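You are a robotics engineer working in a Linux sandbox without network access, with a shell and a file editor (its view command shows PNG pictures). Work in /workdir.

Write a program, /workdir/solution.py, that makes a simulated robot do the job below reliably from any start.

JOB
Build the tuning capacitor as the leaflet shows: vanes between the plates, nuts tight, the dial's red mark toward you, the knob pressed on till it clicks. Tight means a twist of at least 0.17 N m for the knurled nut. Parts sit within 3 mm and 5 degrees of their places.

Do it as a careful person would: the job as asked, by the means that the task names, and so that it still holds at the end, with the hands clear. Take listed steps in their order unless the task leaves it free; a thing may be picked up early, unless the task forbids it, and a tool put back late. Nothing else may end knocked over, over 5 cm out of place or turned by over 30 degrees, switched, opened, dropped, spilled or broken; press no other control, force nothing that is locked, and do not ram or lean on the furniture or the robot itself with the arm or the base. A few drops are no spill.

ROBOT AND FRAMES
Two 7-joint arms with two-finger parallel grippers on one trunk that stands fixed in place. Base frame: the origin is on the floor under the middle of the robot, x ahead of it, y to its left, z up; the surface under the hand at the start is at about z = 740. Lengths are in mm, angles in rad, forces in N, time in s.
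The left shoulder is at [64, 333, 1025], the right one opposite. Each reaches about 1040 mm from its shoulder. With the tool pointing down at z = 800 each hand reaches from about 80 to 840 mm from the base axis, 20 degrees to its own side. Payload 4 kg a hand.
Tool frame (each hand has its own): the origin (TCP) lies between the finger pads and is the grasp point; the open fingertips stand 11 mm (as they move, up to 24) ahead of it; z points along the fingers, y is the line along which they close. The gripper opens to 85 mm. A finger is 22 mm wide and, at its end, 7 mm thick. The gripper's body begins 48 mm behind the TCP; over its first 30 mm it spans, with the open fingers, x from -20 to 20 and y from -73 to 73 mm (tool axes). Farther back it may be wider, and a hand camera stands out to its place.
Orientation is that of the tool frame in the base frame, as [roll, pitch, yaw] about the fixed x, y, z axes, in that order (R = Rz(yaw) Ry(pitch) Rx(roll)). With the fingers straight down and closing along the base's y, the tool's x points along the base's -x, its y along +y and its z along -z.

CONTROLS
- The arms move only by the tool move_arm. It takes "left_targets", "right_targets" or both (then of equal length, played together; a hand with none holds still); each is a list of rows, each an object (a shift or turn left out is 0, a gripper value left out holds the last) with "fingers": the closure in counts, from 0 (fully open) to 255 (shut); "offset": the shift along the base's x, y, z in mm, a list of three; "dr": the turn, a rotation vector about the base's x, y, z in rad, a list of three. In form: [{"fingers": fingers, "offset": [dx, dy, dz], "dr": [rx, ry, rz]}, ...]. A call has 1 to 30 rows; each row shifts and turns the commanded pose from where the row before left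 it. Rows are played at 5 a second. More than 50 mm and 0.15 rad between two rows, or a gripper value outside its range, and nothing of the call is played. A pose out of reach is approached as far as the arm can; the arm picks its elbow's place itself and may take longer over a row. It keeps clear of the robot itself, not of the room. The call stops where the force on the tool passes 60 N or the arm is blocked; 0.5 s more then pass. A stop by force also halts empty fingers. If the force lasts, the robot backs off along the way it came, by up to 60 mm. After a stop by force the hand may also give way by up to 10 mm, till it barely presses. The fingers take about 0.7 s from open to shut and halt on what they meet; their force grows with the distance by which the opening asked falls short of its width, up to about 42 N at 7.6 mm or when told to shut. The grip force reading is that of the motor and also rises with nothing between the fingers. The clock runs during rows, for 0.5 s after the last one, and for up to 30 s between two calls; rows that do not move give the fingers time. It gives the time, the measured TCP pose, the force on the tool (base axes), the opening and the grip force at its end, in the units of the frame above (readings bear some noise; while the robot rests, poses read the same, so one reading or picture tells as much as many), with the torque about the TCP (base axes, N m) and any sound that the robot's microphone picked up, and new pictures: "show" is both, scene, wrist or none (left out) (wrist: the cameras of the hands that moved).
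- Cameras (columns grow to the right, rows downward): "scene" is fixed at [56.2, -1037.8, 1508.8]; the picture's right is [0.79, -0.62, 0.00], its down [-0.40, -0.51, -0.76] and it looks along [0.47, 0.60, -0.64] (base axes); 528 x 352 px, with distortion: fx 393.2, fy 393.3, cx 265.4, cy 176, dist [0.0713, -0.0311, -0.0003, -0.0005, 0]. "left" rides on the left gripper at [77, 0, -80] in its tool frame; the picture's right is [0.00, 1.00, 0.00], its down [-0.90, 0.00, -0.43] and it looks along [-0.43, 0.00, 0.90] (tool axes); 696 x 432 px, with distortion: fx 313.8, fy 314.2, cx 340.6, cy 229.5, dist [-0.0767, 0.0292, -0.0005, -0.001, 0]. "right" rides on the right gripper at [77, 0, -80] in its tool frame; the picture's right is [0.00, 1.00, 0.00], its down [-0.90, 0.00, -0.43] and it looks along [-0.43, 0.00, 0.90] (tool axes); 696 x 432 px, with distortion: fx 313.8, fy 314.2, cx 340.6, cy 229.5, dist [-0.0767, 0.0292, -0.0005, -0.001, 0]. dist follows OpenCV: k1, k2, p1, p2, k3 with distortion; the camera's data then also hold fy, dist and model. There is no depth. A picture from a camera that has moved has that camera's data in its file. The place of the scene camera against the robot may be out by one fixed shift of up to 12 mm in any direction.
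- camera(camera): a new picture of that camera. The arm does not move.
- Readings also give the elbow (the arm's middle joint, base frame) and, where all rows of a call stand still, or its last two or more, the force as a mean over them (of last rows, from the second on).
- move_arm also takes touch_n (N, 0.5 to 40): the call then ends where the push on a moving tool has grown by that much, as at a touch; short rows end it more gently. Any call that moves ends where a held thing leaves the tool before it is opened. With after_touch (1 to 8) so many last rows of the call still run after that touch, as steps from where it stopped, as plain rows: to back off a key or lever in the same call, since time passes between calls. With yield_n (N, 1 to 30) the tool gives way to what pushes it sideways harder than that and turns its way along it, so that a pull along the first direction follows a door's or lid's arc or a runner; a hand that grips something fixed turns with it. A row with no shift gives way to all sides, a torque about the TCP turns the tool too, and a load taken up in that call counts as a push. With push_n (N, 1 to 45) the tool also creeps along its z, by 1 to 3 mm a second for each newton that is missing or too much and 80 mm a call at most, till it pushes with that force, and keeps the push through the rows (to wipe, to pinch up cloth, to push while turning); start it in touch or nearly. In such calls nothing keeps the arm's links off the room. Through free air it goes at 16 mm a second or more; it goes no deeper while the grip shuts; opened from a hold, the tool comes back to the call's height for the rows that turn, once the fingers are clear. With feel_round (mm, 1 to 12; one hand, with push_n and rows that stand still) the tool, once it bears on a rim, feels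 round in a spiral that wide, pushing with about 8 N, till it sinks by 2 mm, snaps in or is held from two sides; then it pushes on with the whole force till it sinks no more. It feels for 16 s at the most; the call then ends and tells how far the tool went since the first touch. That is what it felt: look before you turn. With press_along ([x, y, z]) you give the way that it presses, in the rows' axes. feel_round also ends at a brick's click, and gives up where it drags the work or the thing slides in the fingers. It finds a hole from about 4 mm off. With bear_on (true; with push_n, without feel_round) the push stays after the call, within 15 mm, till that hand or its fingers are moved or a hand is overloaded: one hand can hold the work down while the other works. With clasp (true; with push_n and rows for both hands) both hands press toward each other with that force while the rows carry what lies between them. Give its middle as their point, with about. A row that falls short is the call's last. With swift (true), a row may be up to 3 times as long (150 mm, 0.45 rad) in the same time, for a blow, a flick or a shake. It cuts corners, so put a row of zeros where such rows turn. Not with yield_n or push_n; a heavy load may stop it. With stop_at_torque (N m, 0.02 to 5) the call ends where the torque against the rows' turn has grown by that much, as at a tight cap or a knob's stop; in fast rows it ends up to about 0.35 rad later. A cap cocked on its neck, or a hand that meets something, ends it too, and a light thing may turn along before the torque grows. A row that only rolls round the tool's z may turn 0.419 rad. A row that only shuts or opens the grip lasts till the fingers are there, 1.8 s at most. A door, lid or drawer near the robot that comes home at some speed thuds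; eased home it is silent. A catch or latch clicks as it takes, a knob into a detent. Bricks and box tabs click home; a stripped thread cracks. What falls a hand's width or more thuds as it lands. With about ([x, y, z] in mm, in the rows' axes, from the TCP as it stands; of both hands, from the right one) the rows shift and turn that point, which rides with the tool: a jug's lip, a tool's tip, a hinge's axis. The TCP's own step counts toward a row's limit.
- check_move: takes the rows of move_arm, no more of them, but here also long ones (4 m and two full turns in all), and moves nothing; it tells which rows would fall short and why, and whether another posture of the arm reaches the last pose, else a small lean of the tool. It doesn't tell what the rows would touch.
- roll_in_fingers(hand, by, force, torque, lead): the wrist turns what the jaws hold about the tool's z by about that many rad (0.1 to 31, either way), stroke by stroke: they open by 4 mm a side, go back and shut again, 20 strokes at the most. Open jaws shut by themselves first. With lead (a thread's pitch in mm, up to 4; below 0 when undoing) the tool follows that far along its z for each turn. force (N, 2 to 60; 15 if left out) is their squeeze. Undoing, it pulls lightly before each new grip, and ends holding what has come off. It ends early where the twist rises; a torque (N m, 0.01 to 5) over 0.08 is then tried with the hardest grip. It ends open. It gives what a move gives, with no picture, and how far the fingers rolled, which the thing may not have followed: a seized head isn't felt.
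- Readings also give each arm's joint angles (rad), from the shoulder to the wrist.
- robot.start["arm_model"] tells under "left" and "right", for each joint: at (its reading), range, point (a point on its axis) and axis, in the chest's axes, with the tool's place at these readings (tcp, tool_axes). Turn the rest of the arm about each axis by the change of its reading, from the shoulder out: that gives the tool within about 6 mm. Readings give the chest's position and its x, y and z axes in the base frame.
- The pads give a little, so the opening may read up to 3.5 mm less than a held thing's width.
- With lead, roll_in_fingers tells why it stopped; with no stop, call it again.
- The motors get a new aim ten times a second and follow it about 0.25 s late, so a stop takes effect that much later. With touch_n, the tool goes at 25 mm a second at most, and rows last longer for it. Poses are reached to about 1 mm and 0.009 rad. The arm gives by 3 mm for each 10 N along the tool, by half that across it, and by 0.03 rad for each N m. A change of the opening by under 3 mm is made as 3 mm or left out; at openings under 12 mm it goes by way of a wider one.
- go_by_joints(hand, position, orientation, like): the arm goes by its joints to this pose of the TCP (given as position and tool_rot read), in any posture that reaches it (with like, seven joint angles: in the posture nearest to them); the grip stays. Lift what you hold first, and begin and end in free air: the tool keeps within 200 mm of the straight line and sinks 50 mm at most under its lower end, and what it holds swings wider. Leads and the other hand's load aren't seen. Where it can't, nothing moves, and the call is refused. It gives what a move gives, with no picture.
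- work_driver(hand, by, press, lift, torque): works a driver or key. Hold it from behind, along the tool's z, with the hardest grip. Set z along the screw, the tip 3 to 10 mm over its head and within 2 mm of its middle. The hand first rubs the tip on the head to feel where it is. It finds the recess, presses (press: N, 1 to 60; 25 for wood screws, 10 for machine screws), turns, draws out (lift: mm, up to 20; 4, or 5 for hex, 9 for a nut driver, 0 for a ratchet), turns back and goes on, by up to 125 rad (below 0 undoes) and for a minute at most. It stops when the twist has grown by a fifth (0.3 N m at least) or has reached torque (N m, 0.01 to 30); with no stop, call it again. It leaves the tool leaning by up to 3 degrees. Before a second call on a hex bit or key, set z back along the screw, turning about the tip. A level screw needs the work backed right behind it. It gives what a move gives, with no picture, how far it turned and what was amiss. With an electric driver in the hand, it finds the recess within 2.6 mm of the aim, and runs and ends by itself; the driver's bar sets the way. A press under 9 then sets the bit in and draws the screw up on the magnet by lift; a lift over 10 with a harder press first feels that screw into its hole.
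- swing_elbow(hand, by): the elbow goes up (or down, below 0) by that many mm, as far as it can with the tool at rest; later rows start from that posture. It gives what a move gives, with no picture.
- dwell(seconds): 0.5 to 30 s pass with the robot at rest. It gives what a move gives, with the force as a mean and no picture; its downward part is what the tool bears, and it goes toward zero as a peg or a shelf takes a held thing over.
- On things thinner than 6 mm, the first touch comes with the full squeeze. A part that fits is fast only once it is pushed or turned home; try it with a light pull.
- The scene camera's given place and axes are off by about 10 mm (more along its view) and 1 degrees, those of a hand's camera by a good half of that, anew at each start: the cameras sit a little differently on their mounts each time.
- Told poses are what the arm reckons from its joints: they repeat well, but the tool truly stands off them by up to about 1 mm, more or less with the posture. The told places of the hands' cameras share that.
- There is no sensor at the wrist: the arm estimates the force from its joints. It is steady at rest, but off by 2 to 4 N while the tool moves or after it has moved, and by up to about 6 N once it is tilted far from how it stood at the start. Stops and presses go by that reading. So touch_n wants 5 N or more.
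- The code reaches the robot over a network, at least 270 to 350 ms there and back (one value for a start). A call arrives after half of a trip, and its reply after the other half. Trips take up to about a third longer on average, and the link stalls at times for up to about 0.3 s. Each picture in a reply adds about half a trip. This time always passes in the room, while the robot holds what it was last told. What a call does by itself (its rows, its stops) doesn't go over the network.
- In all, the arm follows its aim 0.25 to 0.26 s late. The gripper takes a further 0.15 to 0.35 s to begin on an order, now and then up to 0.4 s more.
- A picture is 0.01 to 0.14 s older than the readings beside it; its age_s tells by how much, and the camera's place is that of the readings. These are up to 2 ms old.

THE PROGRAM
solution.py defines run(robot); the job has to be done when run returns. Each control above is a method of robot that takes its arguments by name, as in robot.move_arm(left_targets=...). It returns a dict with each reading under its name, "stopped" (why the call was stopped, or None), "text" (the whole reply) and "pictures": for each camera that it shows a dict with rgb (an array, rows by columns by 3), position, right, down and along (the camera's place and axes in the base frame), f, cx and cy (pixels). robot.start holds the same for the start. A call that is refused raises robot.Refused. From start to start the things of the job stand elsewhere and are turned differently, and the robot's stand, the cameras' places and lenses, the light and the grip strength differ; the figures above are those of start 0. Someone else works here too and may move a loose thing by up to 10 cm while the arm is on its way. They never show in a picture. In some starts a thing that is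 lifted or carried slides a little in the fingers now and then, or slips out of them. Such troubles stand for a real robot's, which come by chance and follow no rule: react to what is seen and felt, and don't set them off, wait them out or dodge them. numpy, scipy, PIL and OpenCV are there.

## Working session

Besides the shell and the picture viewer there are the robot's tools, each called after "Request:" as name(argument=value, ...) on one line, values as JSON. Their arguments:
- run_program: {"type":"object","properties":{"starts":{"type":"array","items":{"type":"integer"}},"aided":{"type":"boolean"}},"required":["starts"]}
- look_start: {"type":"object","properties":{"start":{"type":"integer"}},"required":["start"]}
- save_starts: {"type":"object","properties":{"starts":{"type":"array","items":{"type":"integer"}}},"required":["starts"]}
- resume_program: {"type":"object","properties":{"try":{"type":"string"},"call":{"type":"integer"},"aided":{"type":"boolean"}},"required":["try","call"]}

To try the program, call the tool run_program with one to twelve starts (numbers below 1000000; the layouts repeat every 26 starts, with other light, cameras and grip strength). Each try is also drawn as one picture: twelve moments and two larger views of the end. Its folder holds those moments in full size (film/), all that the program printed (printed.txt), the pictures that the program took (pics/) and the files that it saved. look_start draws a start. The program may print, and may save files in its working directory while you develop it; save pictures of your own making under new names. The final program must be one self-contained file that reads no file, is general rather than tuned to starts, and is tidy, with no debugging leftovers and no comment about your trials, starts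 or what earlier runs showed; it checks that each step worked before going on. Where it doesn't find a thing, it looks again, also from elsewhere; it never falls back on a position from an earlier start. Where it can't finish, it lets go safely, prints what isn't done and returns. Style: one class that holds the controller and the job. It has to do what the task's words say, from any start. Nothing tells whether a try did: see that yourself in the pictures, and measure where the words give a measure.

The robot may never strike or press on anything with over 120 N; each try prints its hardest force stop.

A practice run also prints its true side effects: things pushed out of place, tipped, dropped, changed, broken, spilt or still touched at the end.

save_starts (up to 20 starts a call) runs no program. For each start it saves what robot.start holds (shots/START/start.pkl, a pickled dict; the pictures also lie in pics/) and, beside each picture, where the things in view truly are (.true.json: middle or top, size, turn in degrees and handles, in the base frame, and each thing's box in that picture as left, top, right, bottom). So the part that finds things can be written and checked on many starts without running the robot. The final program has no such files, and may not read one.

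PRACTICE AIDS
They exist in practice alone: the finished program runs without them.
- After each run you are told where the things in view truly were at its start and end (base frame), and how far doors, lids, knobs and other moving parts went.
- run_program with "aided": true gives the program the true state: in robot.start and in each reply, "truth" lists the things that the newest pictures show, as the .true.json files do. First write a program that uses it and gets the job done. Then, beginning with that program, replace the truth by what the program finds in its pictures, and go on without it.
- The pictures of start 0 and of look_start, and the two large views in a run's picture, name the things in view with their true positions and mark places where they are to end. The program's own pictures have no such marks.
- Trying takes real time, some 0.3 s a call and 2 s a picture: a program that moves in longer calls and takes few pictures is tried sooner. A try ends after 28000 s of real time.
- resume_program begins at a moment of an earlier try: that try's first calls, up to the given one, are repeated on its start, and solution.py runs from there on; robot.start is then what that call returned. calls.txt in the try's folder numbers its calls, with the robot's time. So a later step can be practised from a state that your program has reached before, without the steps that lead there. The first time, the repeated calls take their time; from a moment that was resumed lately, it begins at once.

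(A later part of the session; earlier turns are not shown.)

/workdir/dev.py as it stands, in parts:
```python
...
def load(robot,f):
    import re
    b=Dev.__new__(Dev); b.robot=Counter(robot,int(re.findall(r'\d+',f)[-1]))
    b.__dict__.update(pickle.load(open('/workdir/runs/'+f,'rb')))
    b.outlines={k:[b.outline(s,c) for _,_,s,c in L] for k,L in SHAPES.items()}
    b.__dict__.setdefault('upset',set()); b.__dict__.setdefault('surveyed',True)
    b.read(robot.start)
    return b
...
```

```bash
cd /workdir && cat src/20_vision.py src/30_detect.py; cat build.py dev.py tail_a.py tail_d.py; cat t27.py t28.py t25.py
```

```text
    # ------------------------------------------------------------------ pictures

    def make_view(self, picture):
        """A picture that came with the last readings: the tool's pose, and colours relative to the blue bench."""
        self.tool[:3, :3] = self.camera_pose(picture)[:3, :3] @ self.told_mount[:3, :3].T
        rgb = picture["rgb"].astype(np.float32)
        logs = np.log(cv2.GaussianBlur(rgb, (0, 0), 0.7) + 6)
        warmth = logs[..., 0] - logs[..., 2]
        lit = logs[..., 1] > np.percentile(logs[..., 1], 30)
        warmth -= np.percentile(warmth[lit], 15) + 0.015
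        bench = np.median(logs[..., 1][lit & (abs(warmth) < 0.05)])
        return SimpleNamespace(
            rgb=rgb, warmth=warmth, light=logs[..., 1] - bench, red=logs[..., 0] - logs[..., 1],
            tool=self.tool.copy(), opening=self.opening, focal=np.array([picture["f"], picture.get("fy", picture["f"])]),
            centre=np.array([picture["cx"], picture["cy"]]), dist=picture.get("dist", np.zeros(5)))

    @staticmethod
    def camera_pose(picture):
        u, _, v = np.linalg.svd(np.column_stack([picture["right"], picture["down"], picture["along"]]))
        pose = np.eye(4)
        pose[:3, :3], pose[:3, 3] = u @ v, picture["position"]
        return pose

    def project(self, view, points, mount=None):
        """The pixels of points given in the base frame."""
        camera = view.tool @ (self.mount if mount is None else mount)
        local = (points - camera[:3, 3]) @ camera[:3, :3]
        x, y = (np.clip(local[..., i] / np.maximum(local[..., 2], 1), -1.6, 1.6) for i in (0, 1))
        k1, k2, p1, p2, k3 = view.dist
        r2 = x * x + y * y
        gain = 1 + r2 * (k1 + r2 * (k2 + r2 * k3))
        return view.centre + view.focal * np.stack([x * gain + 2 * p1 * x * y + p2 * (r2 + 2 * x * x),
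                                                    y * gain + 2 * p2 * x * y + p1 * (r2 + 2 * y * y)], -1)

    @staticmethod
    def sample(image, pixels):
        """The image at a two-dimensional array of pixels."""
        return cv2.remap(image, pixels.astype(np.float32), None, cv2.INTER_CUBIC, borderMode=cv2.BORDER_REPLICATE)

    def in_sight(self, view, points, margin):
        """Which points lie within the picture and not behind the fingers."""
        pixels = self.project(view, points)
        height, width = view.warmth.shape
        seen = (pixels.min(-1) > 5) & (pixels[..., 0] < width - 6) & (pixels[..., 1] < height - 6)
        eye = self.mount[:3, 3]
        rays = self.apply(np.linalg.inv(view.tool), points) - eye + 1e-9
        for low, high in self.gripper_boxes(view.opening):
            a, b = (low - margin - eye) / rays, (high + margin - eye) / rays
            enter, leave = np.minimum(a, b).max(-1), np.maximum(a, b).min(-1)
            seen &= (enter > leave) | (enter > 1) | (leave < 0)
        return seen

    def behind(self, view, points, kind, pose, margin):
        """Which points are hidden from the camera by a shape at this pose."""
        inverse = np.linalg.inv(pose)
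        eye, local = self.apply(inverse @ view.tool, self.mount[:3, 3]), self.apply(inverse, points)
        rays = (eye - local + 1e-9) / np.linalg.norm(eye - local, axis=1)[:, None]
        nearest, hidden = -(local * rays).sum(1), np.zeros(len(points), bool)
        for (bottom, top, solids, cuts), (rim, _, _) in zip(SHAPES[kind], self.outlines[kind]):
            size = np.hypot(np.linalg.norm(rim, axis=1).max() + margin, top) + 1
            a, b = (bottom - local[:, 2]) / rays[:, 2], (top - local[:, 2]) / rays[:, 2]
            enter = np.maximum(np.minimum(a, b), np.maximum(nearest - size, 0.5))
            leave = np.minimum(np.maximum(a, b), nearest + size)
            through = np.flatnonzero(leave > enter + 0.1)
            if len(through):
                steps = np.linspace(enter[through], leave[through], 2 + int((leave - enter)[through].max() / 2.5), axis=1)
                path = local[through, None] + steps[..., None] * rays[through, None]
                hidden[through] |= (self.distance(solids, cuts, path) < margin).any(1)
        return hidden

    # ------------------------------------------------------------------ fitting shapes to edges

    def model_edges(self, view, kind, pose, covers=()):
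        """Points on the visible edges of a shape, with tangents and normals, in the shape's frame."""
        eye = self.apply(np.linalg.inv(pose) @ view.tool, self.mount[:3, 3])
        rows, on_side = [], self.quarters(pose) == 1
        for (bottom, top, solids, _), (points, normals, cut) in zip(SHAPES[kind], self.outlines[kind]):
            near, far = (top, bottom) if 2 * eye[2] > top + bottom else (bottom, top)
            flat = np.zeros((len(points), 1))
            rim = np.hstack([points, flat + near, normals[:, ::-1] * (-1, 1), flat, normals, flat])
            if top - bottom < 12 or kind == "knob":
                rows.append(rim)
            flank = ((eye[:2] - points) * normals).sum(1) / (abs(eye[2] - near) + 1e-9) * (top - bottom)
            if kind in ("vane", "dial", "knob") or on_side:
                foot = rim[(flank > 1.5) & ~cut]
                foot[:, 2] = far
                rows.append(foot)
            if top - bottom >= (5 if on_side else 12):
                for x, y, half_x, half_y, radius in solids:
                    towards = (eye[:2] - (x, y)) / np.linalg.norm(eye[:2] - (x, y))
                    for side in (-1, 1):
                        out = side * np.array([-towards[1], towards[0]])
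                        edge = (x, y) + np.sign(out) * (half_x, half_y) + radius * out
                        rows.append([(*edge, z, 0, 0, 1, *out, 0) for z in np.arange(bottom + 1.5, top - 1, 1.5)])
        rows = np.vstack(rows)
        points = self.apply(pose, rows[:, :3])
        clear = self.apply(pose, rows[:, :3] + 0.8 * rows[:, 6:])
        seen = self.in_sight(view, points, 1.0) & ~self.behind(view, clear, kind, pose, 0.3)
        for other, place in covers:
            seen &= ~self.behind(view, points, other, place, 1.5)
        return rows[seen]

    def edge_pixels(self, view, pose, rows):
        """The pixels of model edge points and the edges' outward normals in the picture."""
        pixels, ahead, out = (self.project(view, self.apply(pose, rows[:, :3] + step))
                              for step in (0, 0.1 * rows[:, 3:6], 0.1 * rows[:, 6:]))
        normals = (ahead - pixels)[:, ::-1] * (1, -1)
        normals *= np.sign((normals * (out - pixels)).sum(1))[:, None]
        return pixels, normals / (np.linalg.norm(normals, axis=1)[:, None] + 1e-12)

    def find_edges(self, view, pose, rows, reach):
        """Searches across each model edge for the picture's edge, up to reach pixels either way."""
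        pixels, normals = self.edge_pixels(view, pose, rows)
        steps = np.arange(-reach - 2, reach + 2.1, 0.5)
        across = pixels[:, None] + steps[:, None] * normals[:, None]
        along = (normals[:, ::-1] * (1, -1))[:, None]
        profile = sum(self.sample(view.rgb, across + k * along) for k in (-1, 0, 1)) / 3
        slope = cv2.filter2D(profile, -1, np.array([[-1, -4, -5, 0, 5, 4, 1]]) / 16.0)
        strength = np.linalg.norm(slope, axis=2)[:, 3:-3]
        steps, middle = steps[4:-4], strength[:, 1:-1]
        peaks = (middle >= strength[:, :-2]) & (middle > strength[:, 2:])
        best = (np.sqrt(middle) * peaks * np.exp(-0.5 * (steps / reach) ** 2)).argmax(1)
        index = np.arange(len(rows))
        before, peak, after = (strength[index, best + k] for k in (0, 1, 2))
        shift = steps[best] + 0.25 * (after - before) / np.maximum(2 * peak - before - after, 1e-6)
        weight = peaks[index, best] * np.clip((peak - 3) / 12, 0, 1)
        return SimpleNamespace(view=view, points=rows[:, :3], normals=normals, weight=weight,
                               pixels=pixels + np.clip(shift, -reach, reach)[:, None] * normals)

    def edge_errors(self, edges, pose, mount=None):
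        pixels = self.project(edges.view, self.apply(pose, edges.points), mount)
        return ((pixels - edges.pixels) * edges.normals).sum(1)

    def solve(self, errors, spread, start, scale):
        """Robust Gauss-Newton fit of errors (pixels, weights), each unknown held near zero by its spread."""
        spread, values = np.array(spread, float), np.array(start, float)
        free = np.flatnonzero(spread > 0)
        for _ in range(5):
            error, weight = errors(values)
            jacobian = np.array([(errors(values + 1e-4 * np.eye(len(values))[i])[0] - error) / 1e-4 for i in free])
            weighted = jacobian * weight / (1 + (error / scale) ** 2)
            prior = 1 / spread[free] ** 2
            values[free] -= np.linalg.solve(weighted @ jacobian.T + np.diag(prior),
                                            weighted @ error + prior * values[free])
        return values

    def fit(self, view, kind, guess, spread, covers=(), reaches=(6, 4, 2.5, 2)):
        """Fits a shape to a picture.  Gives its pose and the share of its edges that were found there."""
        rest = self.rest(kind, self.quarters(guess))
        place, values = guess @ np.linalg.inv(rest), np.zeros(6)

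        def placed(values):
            return place @ self.pose(values[:3], values[3:]) @ rest

        for reach in reaches:
            rows = self.model_edges(view, kind, placed(values), covers)
            if len(rows) < 15:
                return guess, 0.0
            edges = self.find_edges(view, placed(values), rows, reach)
            values = self.solve(lambda v: (self.edge_errors(edges, placed(v)), edges.weight),
                                spread, values, reach / 4)
        close = abs(self.edge_errors(edges, placed(values))) < 0.8
        return placed(values), float(np.mean(close & (edges.weight > 0.15)))

    # ------------------------------------------------------------------ finding things on the bench

    @staticmethod
    def grid(centre, half, height, step=2.0):
        """A level square of points round a centre; rows run along x."""
        ticks = np.arange(-round(half / step), round(half / step) + 1) * step
        x, y = np.meshgrid(centre[0] + ticks, centre[1] + ticks, indexing="ij")
        return np.stack([x, y, np.full_like(x, height)], -1)

    def colours(self, view, points):
        """How far the picture shows something other than bench, and brass, at these points."""
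        pixels = self.project(view, points)
        warmth, light = self.sample(view.warmth, pixels), self.sample(view.light, pixels)
        solid = np.maximum((warmth - 0.04) / 0.08, (-0.9 - light) / 0.3)
        return np.clip(solid, 0, 1), np.clip((warmth - 0.55) / 0.2, 0, 1)

    def footprint(self, kind, place, points):
        """Signed distance of points from a shape on a place, as seen from above."""
        local = self.apply(np.linalg.inv(place), points)
        return np.min([self.distance(solids, cuts, local) for _, _, solids, cuts in SHAPES[kind]], 0)

    def contrast(self, view, kind, points, masks):
        """For each pair of masks slid over a grid: how well the first is filled by a part and the second by bench."""
        solid, brass = self.colours(view, points)
        filled = solid * {"vane": 0.85 + 0.15 * brass, "dial": 1, "jig": 1}.get(kind, 1 - brass)
        seen = self.in_sight(view, points, 4).astype(np.float32)
        if kind != "jig":
            on_jig = self.distance(*SHAPES["jig"][0][2:], self.apply(np.linalg.inv(self.jig), points)) < 3
            filled[on_jig], solid[on_jig] = 0.6, 0.2

        def mean(image, mask):
            mask = (mask / mask.sum()).astype(np.float32)
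            known = cv2.matchTemplate(seen, mask, cv2.TM_CCORR)
            return cv2.matchTemplate(image * seen, mask, cv2.TM_CCORR) / np.maximum(known, 0.7)

        return np.array([mean(filled, inside) + mean(1 - solid, round_it) - 1 for inside, round_it in masks])

    def candidates(self, view, kind, centre, half):
        """Where a flat template of this kind matches the picture, best first."""
        level, size, gap, yaws = TEMPLATES[kind]
        yaws, square = np.radians(yaws), self.grid((0, 0), size, 0)
        away = [self.footprint(kind, self.pose(turn=(0, 0, yaw)), square) for yaw in yaws]
        scores = self.contrast(view, kind, self.grid(centre, half + size, self.bench + level),
                               [(gaps < -0.5, (gaps > gap) & (gaps < gap + 5)) for gaps in away])
        best, turns, places = scores.max(0), yaws[scores.argmax(0)], self.grid(centre, half, self.bench)
        found = []
        while best.max() > 0.55 and len(found) < 12:
            cell = np.unravel_index(best.argmax(), best.shape)
            found.append(self.pose(places[cell], (0, 0, turns[cell])))
            best[np.linalg.norm(places - places[cell], axis=2) < 28] = 0
        return found

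    def silhouette(self, view, kind, guess, slack):
        """Shifts a guess by up to slack to where its silhouette stands out best.  Gives (pose, score)."""
        size = TEMPLATES[kind][1] + 14
        points = self.grid(guess[:2, 3], size, self.bench)
        inside = self.behind(view, points.reshape(-1, 3), kind, guess, -0.5).reshape(points.shape[:2])
        if not inside.any():
            return guess, 0.0
        gaps = 2 * cv2.distanceTransform((~inside).astype(np.uint8), cv2.DIST_L2, 5)
        scores = self.contrast(view, kind, self.grid(guess[:2, 3], size + slack, self.bench),
                               [(inside, (gaps > 4.2) & (gaps < 8.2))])[0]
        cell = np.unravel_index(scores.argmax(), scores.shape)
        return self.pose(self.grid((0, 0), slack, 0)[cell]) @ guess, float(scores[cell])

    def rings(self, view, image, pose, height, radii, count=48):
        """An image's values on circles round a shape's axis, masked where they are out of sight."""
        angles = np.linspace(0, 2 * np.pi, count, endpoint=False)
        radius, angle = np.meshgrid(radii, angles, indexing="ij")
        points = self.apply(pose, np.stack([radius * np.cos(angle), radius * np.sin(angle), 0 * angle + height], -1))
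        return np.ma.array(self.sample(image, self.project(view, points)), mask=~self.in_sight(view, points, 1))

    def red_mark(self, view, pose):
        """The dial's pose turned so that its red mark points along -x, or None if no mark shows."""
        red = self.rings(view, view.red, pose, 1.6, np.arange(13, 19.1, 1), 180)
        weight = np.clip((red - np.ma.median(red)).filled(0) - 0.25, 0, 0.25).sum(0)
        if weight.sum() < 3:
            return None
        angle = np.angle(np.sum(weight * np.exp(1j * np.linspace(0, 2 * np.pi, 180, endpoint=False))))
        return pose @ self.pose(turn=(0, 0, angle - np.pi))

    def looks_right(self, view, kind, pose):
        """Tells the round parts and their faces apart by the bore, the knob's bright cap and the dial's mark."""
        quarters = self.quarters(pose)
        if kind == "dial":
            return (self.red_mark(view, pose) is None) == bool(quarters)
        if kind not in ROUND or quarters == 1:
            return True
        rings = [self.rings(view, view.light, pose, 0 if quarters else SHAPES[kind][-1][1], radii).compressed()
                 for radii in ((0.5, 1.2), (4.5, 6), (13, 14))]
        if not all(map(len, rings)):
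            return False
        centre, face, rim = (np.percentile(ring, share) for ring, share in zip(rings, (50, 50, 25)))
        if kind == "nut" or quarters:
            return centre < face - 0.4
        return rim < face - 0.4 < centre

    def match(self, view, kind, guess, leaning=False):
        """The part that lies about as a guess has it, or None.  A nut mirrors the bench, so its silhouette tells less."""
        quarters = self.quarters(guess)
        guess, score = self.silhouette(view, kind, guess, 10 if quarters or kind != "nut" else 0)
        marked = kind == "dial" and not quarters
        if marked:
            guess = self.red_mark(view, guess)
        if score < 0.5 or guess is None:
            return None
        turn = 0.25 if quarters == 1 else 0.15 * (kind in ("plate", "vane", "bridge"))
        spread = (4, 4, 4, 0.2, 0.2, turn) if leaning else (4, 4, 0.3, 0, 0, turn)
        reaches = (8, 6, 4, 2.5, 2) if leaning else (6, 4, 2.5, 2)
        pose, quality = max((self.fit(view, kind, guess @ self.pose((0, 0, shift)), spread, self.assembly(), reaches)
                             for shift in ((-2.5, 0, 2.5) if quarters == 1 else (0,))), key=lambda fit: fit[1])
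        if not self.looks_right(view, kind, pose) or self.quarters(pose) != quarters:
            return None
        score = self.silhouette(view, kind, pose, 0)[1]
        least, total = (0.55, 1.28) if quarters == 1 else (0.55, 1.36) if leaning else (0.7, 1.36 if kind in ROUND else 1.5)
        if score < least or score + quality < total:
            return None
        return SimpleNamespace(kind=kind, pose=self.red_mark(view, pose) if marked else pose,
                               score=score + quality - 0.25 * leaning)

    def identify(self, view, kind, place):
        """The part of this kind that lies near a place, or None.  One that has fallen may lie any way up."""
        def best(*parts):
            return max(filter(None, parts), key=lambda part: part.score, default=None)

        if kind not in self.upset:
            return self.match(view, kind, place)
        part = best(*(self.match(view, kind, place @ self.rest(kind, quarters)) for quarters in (0, 2)))
        if part and part.score > 1.7:
            return part
        if kind in ROUND:
            return best(part, *(self.match(view, kind, place @ self.pose(turn=(0, 0, yaw)) @ self.rest(kind, 1))
                                for yaw in np.radians(range(0, 360, 24))))
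        for lean in ((0, 0), (0.2, 0), (-0.2, 0), (0, 0.45), (0, -0.45)):
            for quarters in (0, 2):
                guess = place @ self.pose(turn=(*lean, 0)) @ self.rest(kind, quarters)
                guess = self.shifted(guess, self.bench + 2 - self.surface(kind, guess)[:, 2].min())
                part = best(part, self.match(view, kind, guess, leaning=True))
        return part

    def assembly(self):
        return [("jig", self.jig)] + [(part.kind, part.pose) for part in self.fitted]

    def parts_in(self, view, centre, half):
        """The loose parts that a picture shows within a square of the bench."""
        found = [self.identify(view, kind, place) for kind in COUNTS
                 for place in self.candidates(view, kind, centre, half)]
        return self.distinct(filter(None, found))

    def apart(self, part, others):
        points = self.surface(part.kind, part.pose)
        return all(self.footprint(other.kind, self.place(other.kind, other.pose), points).min() > -4 for other in others)

    def distinct(self, parts):
        """Keeps the best of the finds that overlap."""
        kept = []
        for part in sorted(parts, key=lambda part: -part.score):
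            if self.apart(part, kept):
                kept.append(part)
        return kept
import glob,sys,os
# build.py [dev-tail]  -> solution.py ; always writes core.py for offline use
fs=sorted(glob.glob('src/[0-9]*.py'))
txt=''
for f in fs:
    t=open(f).read()
    if f.endswith('10_geom.py') and not os.path.exists('src/05_init.py'): txt+='class Builder:\n'
    txt+=t
open('core.py','w').write(txt)
if len(sys.argv)>1:
    if sys.argv[1]!='final': txt+='\n\n'+''.join(open(a).read() for a in sys.argv[1:])
    open('solution.py','w').write(txt)
import pickle, time, traceback
np.set_printoptions(suppress=True, linewidth=220, precision=2)
def pv(T): return np.r_[T[:3,3].round(2),np.degrees(Rotation.from_matrix(T[:3,:3]).as_rotvec()).round(2)]
def fm(w):
    if isinstance(w,np.ndarray): return '['+' '.join('%.2f'%x for x in (pv(w) if w.shape==(4,4) else w.ravel()))+']'
    if isinstance(w,(list,tuple)): return '('+' '.join(fm(x) for x in w)+')'
    if isinstance(w,float): return '%.2f'%w
    return str(w)
class Counter:
    def __init__(s,robot,n=0): s.r=robot; s.n=n
    def __getattr__(s,k):
        f=getattr(s.r,k)
        if k in('start','Refused'): return f
        def g(**kw):
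            s.n+=1; return f(**kw)
        return g
class Dev(Builder):
    @property
    def calls(self): return self.robot.n
    def note(self,*w):
        open('log.txt','a').write(' '.join(['[%d t%.0f]'%(self.calls,self.reply['t'])]+[fm(x) for x in w])+'\n')
    def read(self,r):
        super().read(r)
        if hasattr(self,'aim'):
            x=[l for l in r['text'].split('\n') if not l.startswith(('left_','right_','chest','t:','right joints','left joints','stopped:'))]
            x=[l for l in x if l.strip()]
            x=[l for l in x if l!=r['stopped']]; st=(r['stopped'] or '').replace("the force on the tool changed by as much as was asked; the commanded pose now lies on the row's line, as far along as the tool got",'TOUCH').replace(' (right hand)','')
            if st or x: self.note('   >',st,x,'F',r['right_contact_force'],'w',self.opening,'at',self.tool[:3,3]-(0,0,self.bench))
    def state(self): return {k:v for k,v in self.__dict__.items() if k not in('robot','reply','outlines')}
    def make_view(self,pic):
        pickle.dump((pic,{k:v for k,v in self.reply.items() if k!='pictures'},{k:v for k,v in self.state().items() if k!='clutter'}),open('v%03d.pkl'%self.calls,'wb'))
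        return super().make_view(pic)
    def save(self): pickle.dump(self.state(),open('state%d.pkl'%self.calls,'wb'))
    def fit_part(self,kind,seat):
        self.save(); self.note('== step',len(self.fitted),kind)
        super().fit_part(kind,seat)
def load(robot,f):
    import re
    b=Dev.__new__(Dev); b.robot=Counter(robot,int(re.findall(r'\d+',f)[-1]))
    b.__dict__.update(pickle.load(open('/workdir/runs/'+f,'rb')))
    b.outlines={k:[b.outline(s,c) for _,_,s,c in L] for k,L in SHAPES.items()}
    b.__dict__.setdefault('upset',set()); b.__dict__.setdefault('surveyed',True)
    b.read(robot.start)
    return b
def guard(b,f):
    try: f(); b.save(); print('DONE',b.calls)
    except Exception as e:
        b.note('FAILED',traceback.format_exc()); print('FAILED step',len(b.fitted),'call',b.calls,repr(e)); b.save()
def run(robot):
    b=Dev(Counter(robot))
    guard(b,b.work)
class Drop(Dev):
    def thread(self,kind,held,seat,wary):
        n=len(self.fitted)
        if not hasattr(self,'rng'):
            self.rng=np.random.default_rng(int(self.robot.start['pictures']['right']['rgb'].sum())%100000)
            self.drops=set(self.rng.choice(11,3,replace=False))|set(11+self.rng.choice(5,2,replace=False))
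        if n in self.drops:
            self.drops.discard(n); r=self.rng; u=r.random()
            near=[p for p in self.loose if np.linalg.norm((p.pose-self.jig)[:2,3])<230]
            a=np.arctan2(*(self.tool-self.jig)[1::-1,3]); 
            if u<.55 and near: at=near[r.integers(len(near))].pose[:2,3]+r.normal(0,10,2); how='part'
            else: at=self.jig[:2,3]+r.uniform(70,120)*np.array([np.cos(a),np.sin(a)]); how='jig'
            T=self.aim.copy(); T[:2,3]=at-(self.aim@held)[:2,3]+self.aim[:2,3]; T[2,3]=self.bench+152
            self.travel(T); self.note('DROP',kind,how,at); self.fingers(85)
        return super().thread(kind,held,seat,wary)
def run(robot):
    b=Drop(Counter(robot))
    guard(b,b.work)
from t25 import *
from multiprocessing import Pool
cv2.setNumThreads(1)
def prep(d,n):
    b=ld(d,n); b.random=np.random.default_rng(0)
    import re
    k=int(re.search(r'\[(\d+) t\d+\] survey',open('runs/'+d+'/log.txt').read())[1])
    fs=[f for f in sorted(glob.glob('runs/'+d+'/v*.pkl')) if int(f[-7:-4])<=k][-4:]
    views=[lb(f)[1] for f in fs]; loose=b.loose; b.loose=lb('runs/'+d+'/v%03d.pkl'%(k+2))[0].loose; b.map_clutter(views); b.loose=loose
    return b
def one(a):
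    d,n=a; b=prep(d,n); out=[]
    for kind,q in (('vane',2),('plate',2),('nut',1)):
        c=[p for p in b.loose if p.kind==kind]
        if not c: continue
        part=c[0]; old=part.pose; part.pose=b.level(old)@b.rest(kind,q); t0=time.time()
        pl=b.tipping_place(part); out.append('%s %.0f %s %.0fs'%(kind,b.tipping(part,pl,b.columns(part)).room,pv(pl)[[0,1,5]].round().tolist(),time.time()-t0)); part.pose=old
    return d,out
if __name__=='__main__':
    for r in Pool(2).imap(one,[('024_start%d'%s,9) for s in range(26,38)]): print(*r)
from t27 import *
def one(a):
    d,n=a; b=prep(d,n); out=[]
    for kind,q in (('vane',2),('bridge',2)):
        part=SimpleNamespace(kind=kind,pose=b.level(b.pose((450,-650,0)))@b.rest(kind,q)); b.loose=[]; t0=time.time()
        P=b.columns(part); spots=b.grid(b.jig[:2,3],300,b.bench,40.).reshape(-1,3)
        spots=spots[(abs(np.linalg.norm((spots-b.shoulder)[:,:2],axis=1)-460)<100)&(cKDTree(P[:,:2]).query(spots[:,:2])[0]>45)]
        R=sorted([(b.tipping(part,pl,P).room,i,pl) for i,(pl) in enumerate(pl for s in spots for pl in b.crosswise(s))],key=lambda r:-r[0])
        out.append('%s n>8: %d best %s'%(kind,sum(r[0]>8 for r in R),[(round(r[0]),pv(r[2])[[0,1,5]].round().astype(int).tolist()) for r in R[:2]]))
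        if d.endswith('26'):
            g=b.tipping(part,R[0][2],P)
            for h in (g.tool,g.leave):
                B=np.vstack([b.gripper_boxes(g.width+9),BODY]); print(kind,[round(float(h[2,3]+(x*h[2,:3]).min(0).sum()-b.bench)) for x in B[::1]])
    return d,out
if __name__=='__main__':
    for r in Pool(2).imap(one,[('024_start%d'%s,9) for s in (26,27,30,31,34,36)]): print(*r)
from off import *
import sys,time
def ld(d,n):
    fs=sorted(glob.glob('runs/'+d+'/state*.pkl'),key=lambda s:int(s.split('state')[-1][:-4]))
    b=Builder.__new__(Builder); b.__dict__.update(pickle.load(open(fs[n],'rb'))); b.outlines={k:[b.outline(s,c) for _,_,s,c in L] for k,L in SHAPES.items()}
    return b
if __name__=='__main__':
  ims=[]
  for d in ('025_start39','025_start41'):
    b=ld(d,-1); part=[p for p in b.loose if p.kind=='vane' and b.quarters(p.pose)==2][0]; loose=b.loose
    for mode in (0,1):
        b.loose=loose if mode==0 else []
        P=b.columns(part); im=np.zeros((480,520,3),np.uint8)+30
        def px(p): return int(260-(p[1]+480)/2),int(500-(p[0])/2)
        for p in P[P[:,2]<b.bench+15]: cv2.circle(im,px(p),1,(120,120,120),-1)
        cv2.circle(im,px(b.shoulder),5,(255,255,0),-1)
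        spots=b.grid(b.jig[:2,3],420,b.bench,30.).reshape(-1,3)
        spots=spots[(abs(np.linalg.norm((spots-b.shoulder)[:,:2],axis=1)-470)<110)&(cKDTree(P[:,:2]).query(spots[:,:2])[0]>35)]
        t0=time.time()
        for s in spots:
            for pl in b.crosswise(s):
                r=b.tipping(part,pl,P).room
                if r>-10: cv2.line(im,px(s),px(s+pl[:3,0]*20),(0,255,0) if r>3 else (255,0,0),1)
            cv2.circle(im,px(s),1,(255,255,255),-1)
        print(d,mode,len(spots),time.time()-t0); ims.append(im)
  sheet(ims,2)
```

View /workdir/start0/pics/000_scene.png

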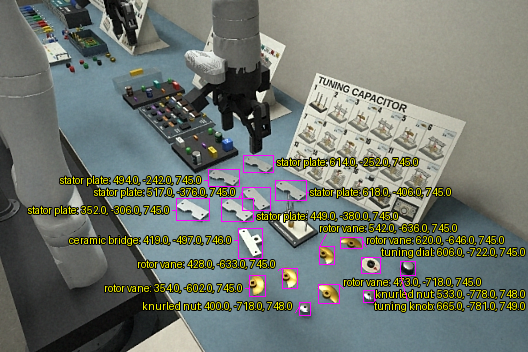

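```bash
cd /workdir && cat off.py ed.py tail_f.py tail_t.py lg2.sh; python3 -c "
import pickle
s=pickle.load(open('shots/0/start.pkl','rb'))
import pprint; pprint.pprint(s['arm_model']['right'],width=200)
"; cat shots/0/pics/*scene*.true.json | python3 -c "
import json,sys
d=json.load(sys.stdin)
for t in (d if isinstance(d,list) else d.get('things',d)): print(str(t)[:200])
" | head -40; nproc
```

```text
import pickle,numpy as np,cv2,glob,json
from core import *
import core
inv=np.linalg.inv
def mk(start=0,he=None):
    b=Builder.__new__(Builder); st=pickle.load(open(f'shots/{start}/start.pkl','rb'))
    T=np.eye(4); T[:3,:3]=Rotation.from_euler('xyz',st['right_tool_rot']).as_matrix(); T[:3,3]=st['right_position']
    b.told_mount=inv(T)@b.camera_pose(st['pictures']['right']); b.mount=b.told_mount.copy()
    if he is not None: b.mount=b.told_mount@b.pose(he[:3],he[3:])
    b.outlines={k:[b.outline(s,c) for _,_,s,c in L] for k,L in SHAPES.items()}
    b.bench=740.; b.st=st
    return b
def lv(b,f):
    pic,r=pickle.load(open(f,'rb')); return b.make_view(pic,r['right_gripper_width'])
def draw(b,v,items,sc=4,size=(150,110),ctr=None):
    px=[];ed=[]
    for kind,pose,*cov in items:
        rows=b.model_edges(v,kind,pose,cov[0] if cov else ())
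        if len(rows)==0: continue
        px.append(b.edge_pixels(v,pose,rows)[0]); e=b.find_edges(v,pose,rows,2); ed.append(e.pixels[e.weight>.15])
    px=np.vstack(px) if px else np.array([[340,300.]]); ed=np.vstack(ed) if ed else px
    c=(px.min(0)+px.max(0))/2 if ctr is None else np.array(ctr); o=np.round(c-np.array(size)/2)
    M=np.array([[sc,0,-o[0]*sc+(sc-1)/2],[0,sc,-o[1]*sc+(sc-1)/2]])
    im=cv2.warpAffine(((v.rgb/255)**.8*255).astype(np.uint8),M,(int(size[0]*sc),int(size[1]*sc)),flags=cv2.INTER_CUBIC)
    for P,col in((ed,(255,0,255)),(px,(0,255,0))):
        for p in P@M[:,:2].T+M[:,2]: cv2.circle(im,(int(p[0]*8),int(p[1]*8)),8,col,-1,cv2.LINE_AA,3)
    return im[::-1,::-1]
def sheet(ims,nc,f='tmp/a.png'):
    ims=list(ims)
    while len(ims)%nc: ims.append(ims[0]*0)
    cv2.imwrite(f,np.vstack([np.hstack(ims[i:i+nc]) for i in range(0,len(ims),nc)])[...,::-1])
def txt(im,s):
    im=np.ascontiguousarray(im); cv2.putText(im,s,(3,16),0,.5,(255,255,0),1,cv2.LINE_AA); return im
def pv(T): return np.r_[T[:3,3].round(2),np.degrees(Rotation.from_matrix(T[:3,:3]).as_rotvec()).round(2)]
np.set_printoptions(suppress=True,linewidth=200)
def lb(f):
    pic,r,d=pickle.load(open(f,'rb')); b=Builder.__new__(Builder); b.__dict__.update(d); b.reply=r
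    b.outlines={k:[b.outline(s,c) for _,_,s,c in L] for k,L in SHAPES.items()}; b.clutter=np.empty((0,3)); b.__dict__.setdefault('upset',set())
    return b,b.make_view(pic)
def full(v,g=.8): return np.ascontiguousarray(((v.rgb/255)**g*255).astype(np.uint8)[::-1,::-1])
def sub(f,a,b,n=1):
    t=open(f).read(); assert a in t,(f,a); open(f,'w').write(t.replace(a,b,n))
def between(f,a,b,new):
    t=open(f).read(); i=t.index(a); j=t.index(b,i) if b else len(t); open(f,'w').write(t[:i]+new+t[j:])
H,I,G,V,D,M,S,P,F,J=['src/'+x+'.py' for x in '00_head 05_init 10_geom 20_vision 30_detect 40_move 50_survey 60_pick 70_fit 80_job'.split()]
class Flip(Dev):
    def flip(self,kind):
        inv=np.linalg.inv
        g=self.pick(kind); part=g.part; x,y,tip,width=GRIPS[kind]
        if kind in ROUND:
            part.pose=self.tool@g.held; pl=self.free_place(part); a=self.reply['t']*7
            T=self.upright((*pl[:2,3],self.bench+110),self.coordinates(self.tool)[3],(.6*np.cos(a),.6*np.sin(a)))
            self.travel(self.reachable(T)); self.carried=None; self.fingers(85); self.rise(CRUISE); return
        fake=SimpleNamespace(kind='plate',pose=self.level(self.tool)@self.rest('plate',2))
        frame=self.tipping_place(fake); place=frame@self.pose(turn=(0,0,np.pi/2))
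        tool=place@inv(g.held); self.travel(self.shifted(tool,30)); self.move(self.shifted(tool,.3),step=3,touch_n=12); self.let_go(width); self.rise(70)
        part.pose=place; self.loose.append(part)
        part=self.approach(self.plan(part)); place=part.pose; frame=place@self.pose(turn=(0,0,-np.pi/2))
        gp=self.apply(inv(frame)@place,(x,-26 if kind in('plate','bridge') else 0,0))
        if kind=='bridge': gp[1]=1; width=22
        tool=frame@self.pose((gp[0]+2,gp[1],tip),(0,.72,0))@self.upright((0,0,0),np.pi)@self.pose((-11,0,-self.tip_length(width)))
        turn=frame@self.pose(turn=(0,-.72-1.22,0))@inv(frame)
        low=min(self.surface(kind,turn@place)[:,2].min(),self.lowest(turn@tool,width)-1.5); leave=self.shifted(turn@tool,self.bench-low)
        g=SimpleNamespace(part=part,pose=place,tool=tool,width=width)
        self.travel(self.shifted(tool,50),opening=width+9)
        if self.take(g):
            self.move(self.shifted(tool,110),self.shifted(leave,50),self.shifted(leave,15)); self.move(leave,step=2,touch_n=8); self.let_go(width+4)
            self.move(self.pose(-70*frame[:3,0])@self.aim,step=6)
        self.rise(CRUISE)
    def fit_part(self,kind,seat):
        n=len(self.fitted); h=int(abs(self.robot.start['right_position'][1])*10)%2
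        if n in ((9,11,13,15) if h else (10,12,14,15)):
            try: self.flip(kind)
            except LookupError: pass
            self.note('FLIPPED',kind); self.upset.add(kind); self.surveyed=False
        super().fit_part(kind,seat)
def run(robot):
    b=Flip(Counter(robot))
    guard(b,b.build)
def right_all(b,kinds):
    b.upset=set(kinds); b.survey()
    for kind in kinds:
        n=0
        while n<14:
            n+=1
            bad=[p for p in b.loose if p.kind==kind and p.pose[2,2]<.99]
            if not bad: break
            try:
                part=b.approach(b.plan(bad[0]))
                if part is None or part.pose[2,2]>.99: continue
                if b.quarters(part.pose) and b.tip_over(part):
                    q=b.approach(b.plan(part)); b.note('AFTER',kind,q and b.quarters(q.pose)); continue
                g=b.plan(part)
                if np.linalg.norm((g.tool-b.aim)[:2,3])>20 or (g.tool[:3,0]@b.aim[:3,0])<.85: continue
                if b.take(g): b.set_down()
            except LookupError:
                b.note('LOST'); b.survey()
    b.save()
def run(robot):
    b=load(robot,STATE)
    guard(b,lambda:right_all(b,KINDS))
#!/bin/bash
python3 lg.py "$@" | grep -v 'in hand\|pressed\|snap\|heap None\|lowered\|aligned\|LOST\|seated\|tipping place\|left the tool' | sed -E 's/ \[([0-9]+) t[0-9]+\]/ #\1/; s/([0-9])\.[0-9]+ /\1 /g; s/stopped in row [0-9]+: //' | cut -c1-${W:-150}
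{'at': [-0.07592, 0.15237, 0.59498, 1.51617, -0.08535, 1.49924, -2.47016],
 'axis': [[0.0, 0.0, 1.0], [0.0759, 0.9971, 0.0], [-0.1513, 0.0115, -0.9884], [0.6153, 0.7837, -0.085], [-0.7808, 0.6207, 0.0715], [0.6223, 0.7828, 0.0], [0.0001, 0.0, 1.0]],
 'point': [[60.0, -330.0, -128.4], [59.6, -335.4, 0.0], [90.9, -344.1, 207.9], [126.7, -341.6, 415.3], [293.3, -465.9, 399.9], [376.2, -531.6, 392.3], [376.3, -531.4, 224.9]],
 'range': [[-3.05433, 3.05433], [-2.19911, 2.19911], [-3.05433, 3.05433], [0.03491, 2.53073], [-3.05433, 3.05433], [-2.04204, 2.04204], [-3.05433, 3.05433]],
 'slides': [False, False, False, False, False, False, False],
 'tcp': [376.2, -531.4, 82.8],
 'tool_axes': [[-1.0, 0.0002, 0.0001], [0.0002, 1.0, 0.0], [-0.0001, 0.0, -1.0]]}
{'name': 'stator plate', 'centre': [449.0, -380.0, 745.0], 'size': [90.0, 36.0, 9.0], 'yaw': -79.0, 'tilt': 0, 'foot_top_z': [740.0, 749.0], 'box': [221, 198, 253, 221]}
{'name': 'rotor vane', 'centre': [428.0, -633.0, 745.0], 'size': [54.0, 36.0, 9.0], 'yaw': -116.0, 'tilt': 0, 'foot_top_z': [740.0, 749.0], 'box': [282, 268, 297, 288]}
{'name': 'stator plate', 'centre': [352.0, -306.0, 745.0], 'size': [90.0, 36.0, 9.0], 'yaw': -72.0, 'tilt': 0, 'foot_top_z': [740.0, 749.0], 'box': [176, 198, 209, 220]}
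{'name': 'rotor vane', 'centre': [354.0, -602.0, 745.0], 'size': [54.0, 36.0, 9.0], 'yaw': -122.0, 'tilt': 0, 'foot_top_z': [740.0, 749.0], 'box': [249, 275, 265, 296]}
{'name': 'stator plate', 'centre': [517.0, -376.0, 745.0], 'size': [90.0, 36.0, 9.0], 'yaw': -92.0, 'tilt': 0, 'foot_top_z': [740.0, 749.0], 'box': [242, 187, 270, 210]}
{'name': 'rotor vane', 'centre': [542.0, -636.0, 745.0], 'size': [54.0, 36.0, 9.0], 'yaw': -112.0, 'tilt': 0, 'foot_top_z': [740.0, 749.0], 'box': [319, 246, 334, 264]}
{'name': 'stator plate', 'centre': [494.0, -242.0, 745.0], 'size': [90.0, 36.0, 9.0], 'yaw': -67.0, 'tilt': 0, 'foot_top_z': [740.0, 749.0], 'box': [208, 169, 239, 186]}
{'name': 'rotor vane', 'centre': [473.0, -718.0, 745.0], 'size': [54.0, 36.0, 9.0], 'yaw': -86.0, 'tilt': 0, 'foot_top_z': [740.0, 749.0], 'box': [318, 284, 339, 303]}
{'name': 'stator plate', 'centre': [618.0, -406.0, 745.0], 'size': [90.0, 36.0, 9.0], 'yaw': -80.0, 'tilt': 0, 'foot_top_z': [740.0, 749.0], 'box': [275, 180, 306, 200]}
{'name': 'rotor vane', 'centre': [620.0, -646.0, 745.0], 'size': [54.0, 36.0, 9.0], 'yaw': -57.0, 'tilt': 0, 'foot_top_z': [740.0, 749.0], 'box': [340, 237, 362, 248]}
{'name': 'stator plate', 'centre': [614.0, -252.0, 745.0], 'size': [90.0, 36.0, 9.0], 'yaw': -74.0, 'tilt': 0, 'foot_top_z': [740.0, 749.0], 'box': [243, 155, 273, 172]}
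{'name': 'ceramic bridge', 'centre': [419.0, -497.0, 746.0], 'size': [92.0, 41.0, 11.0], 'yaw': 80.0, 'tilt': 0, 'foot_top_z': [740.0, 751.0], 'box': [238, 228, 262, 258]}
{'name': 'tuning dial', 'centre': [606.0, -722.0, 745.0], 'size': [44.0, 44.0, 9.0], 'yaw': 2.0, 'tilt': 0, 'foot_top_z': [740.0, 749.0], 'box': [361, 257, 380, 273]}
{'name': 'knurled nut', 'centre': [400.0, -718.0, 748.0], 'size': [24.0, 24.0, 16.0], 'yaw': 102.0, 'tilt': 0, 'foot_top_z': [740.0, 756.0], 'box': [299, 302, 310, 315]}
{'name': 'knurled nut', 'centre': [533.0, -778.0, 748.0], 'size': [24.0, 24.0, 16.0], 'yaw': 104.0, 'tilt': 0, 'foot_top_z': [740.0, 756.0], 'box': [363, 290, 374, 302]}
{'name': 'tuning knob', 'centre': [665.0, -781.0, 749.0], 'size': [28.0, 28.0, 18.0], 'yaw': 20.0, 'tilt': 0, 'foot_top_z': [740.0, 758.0], 'box': [400, 261, 415, 275]}
2
```

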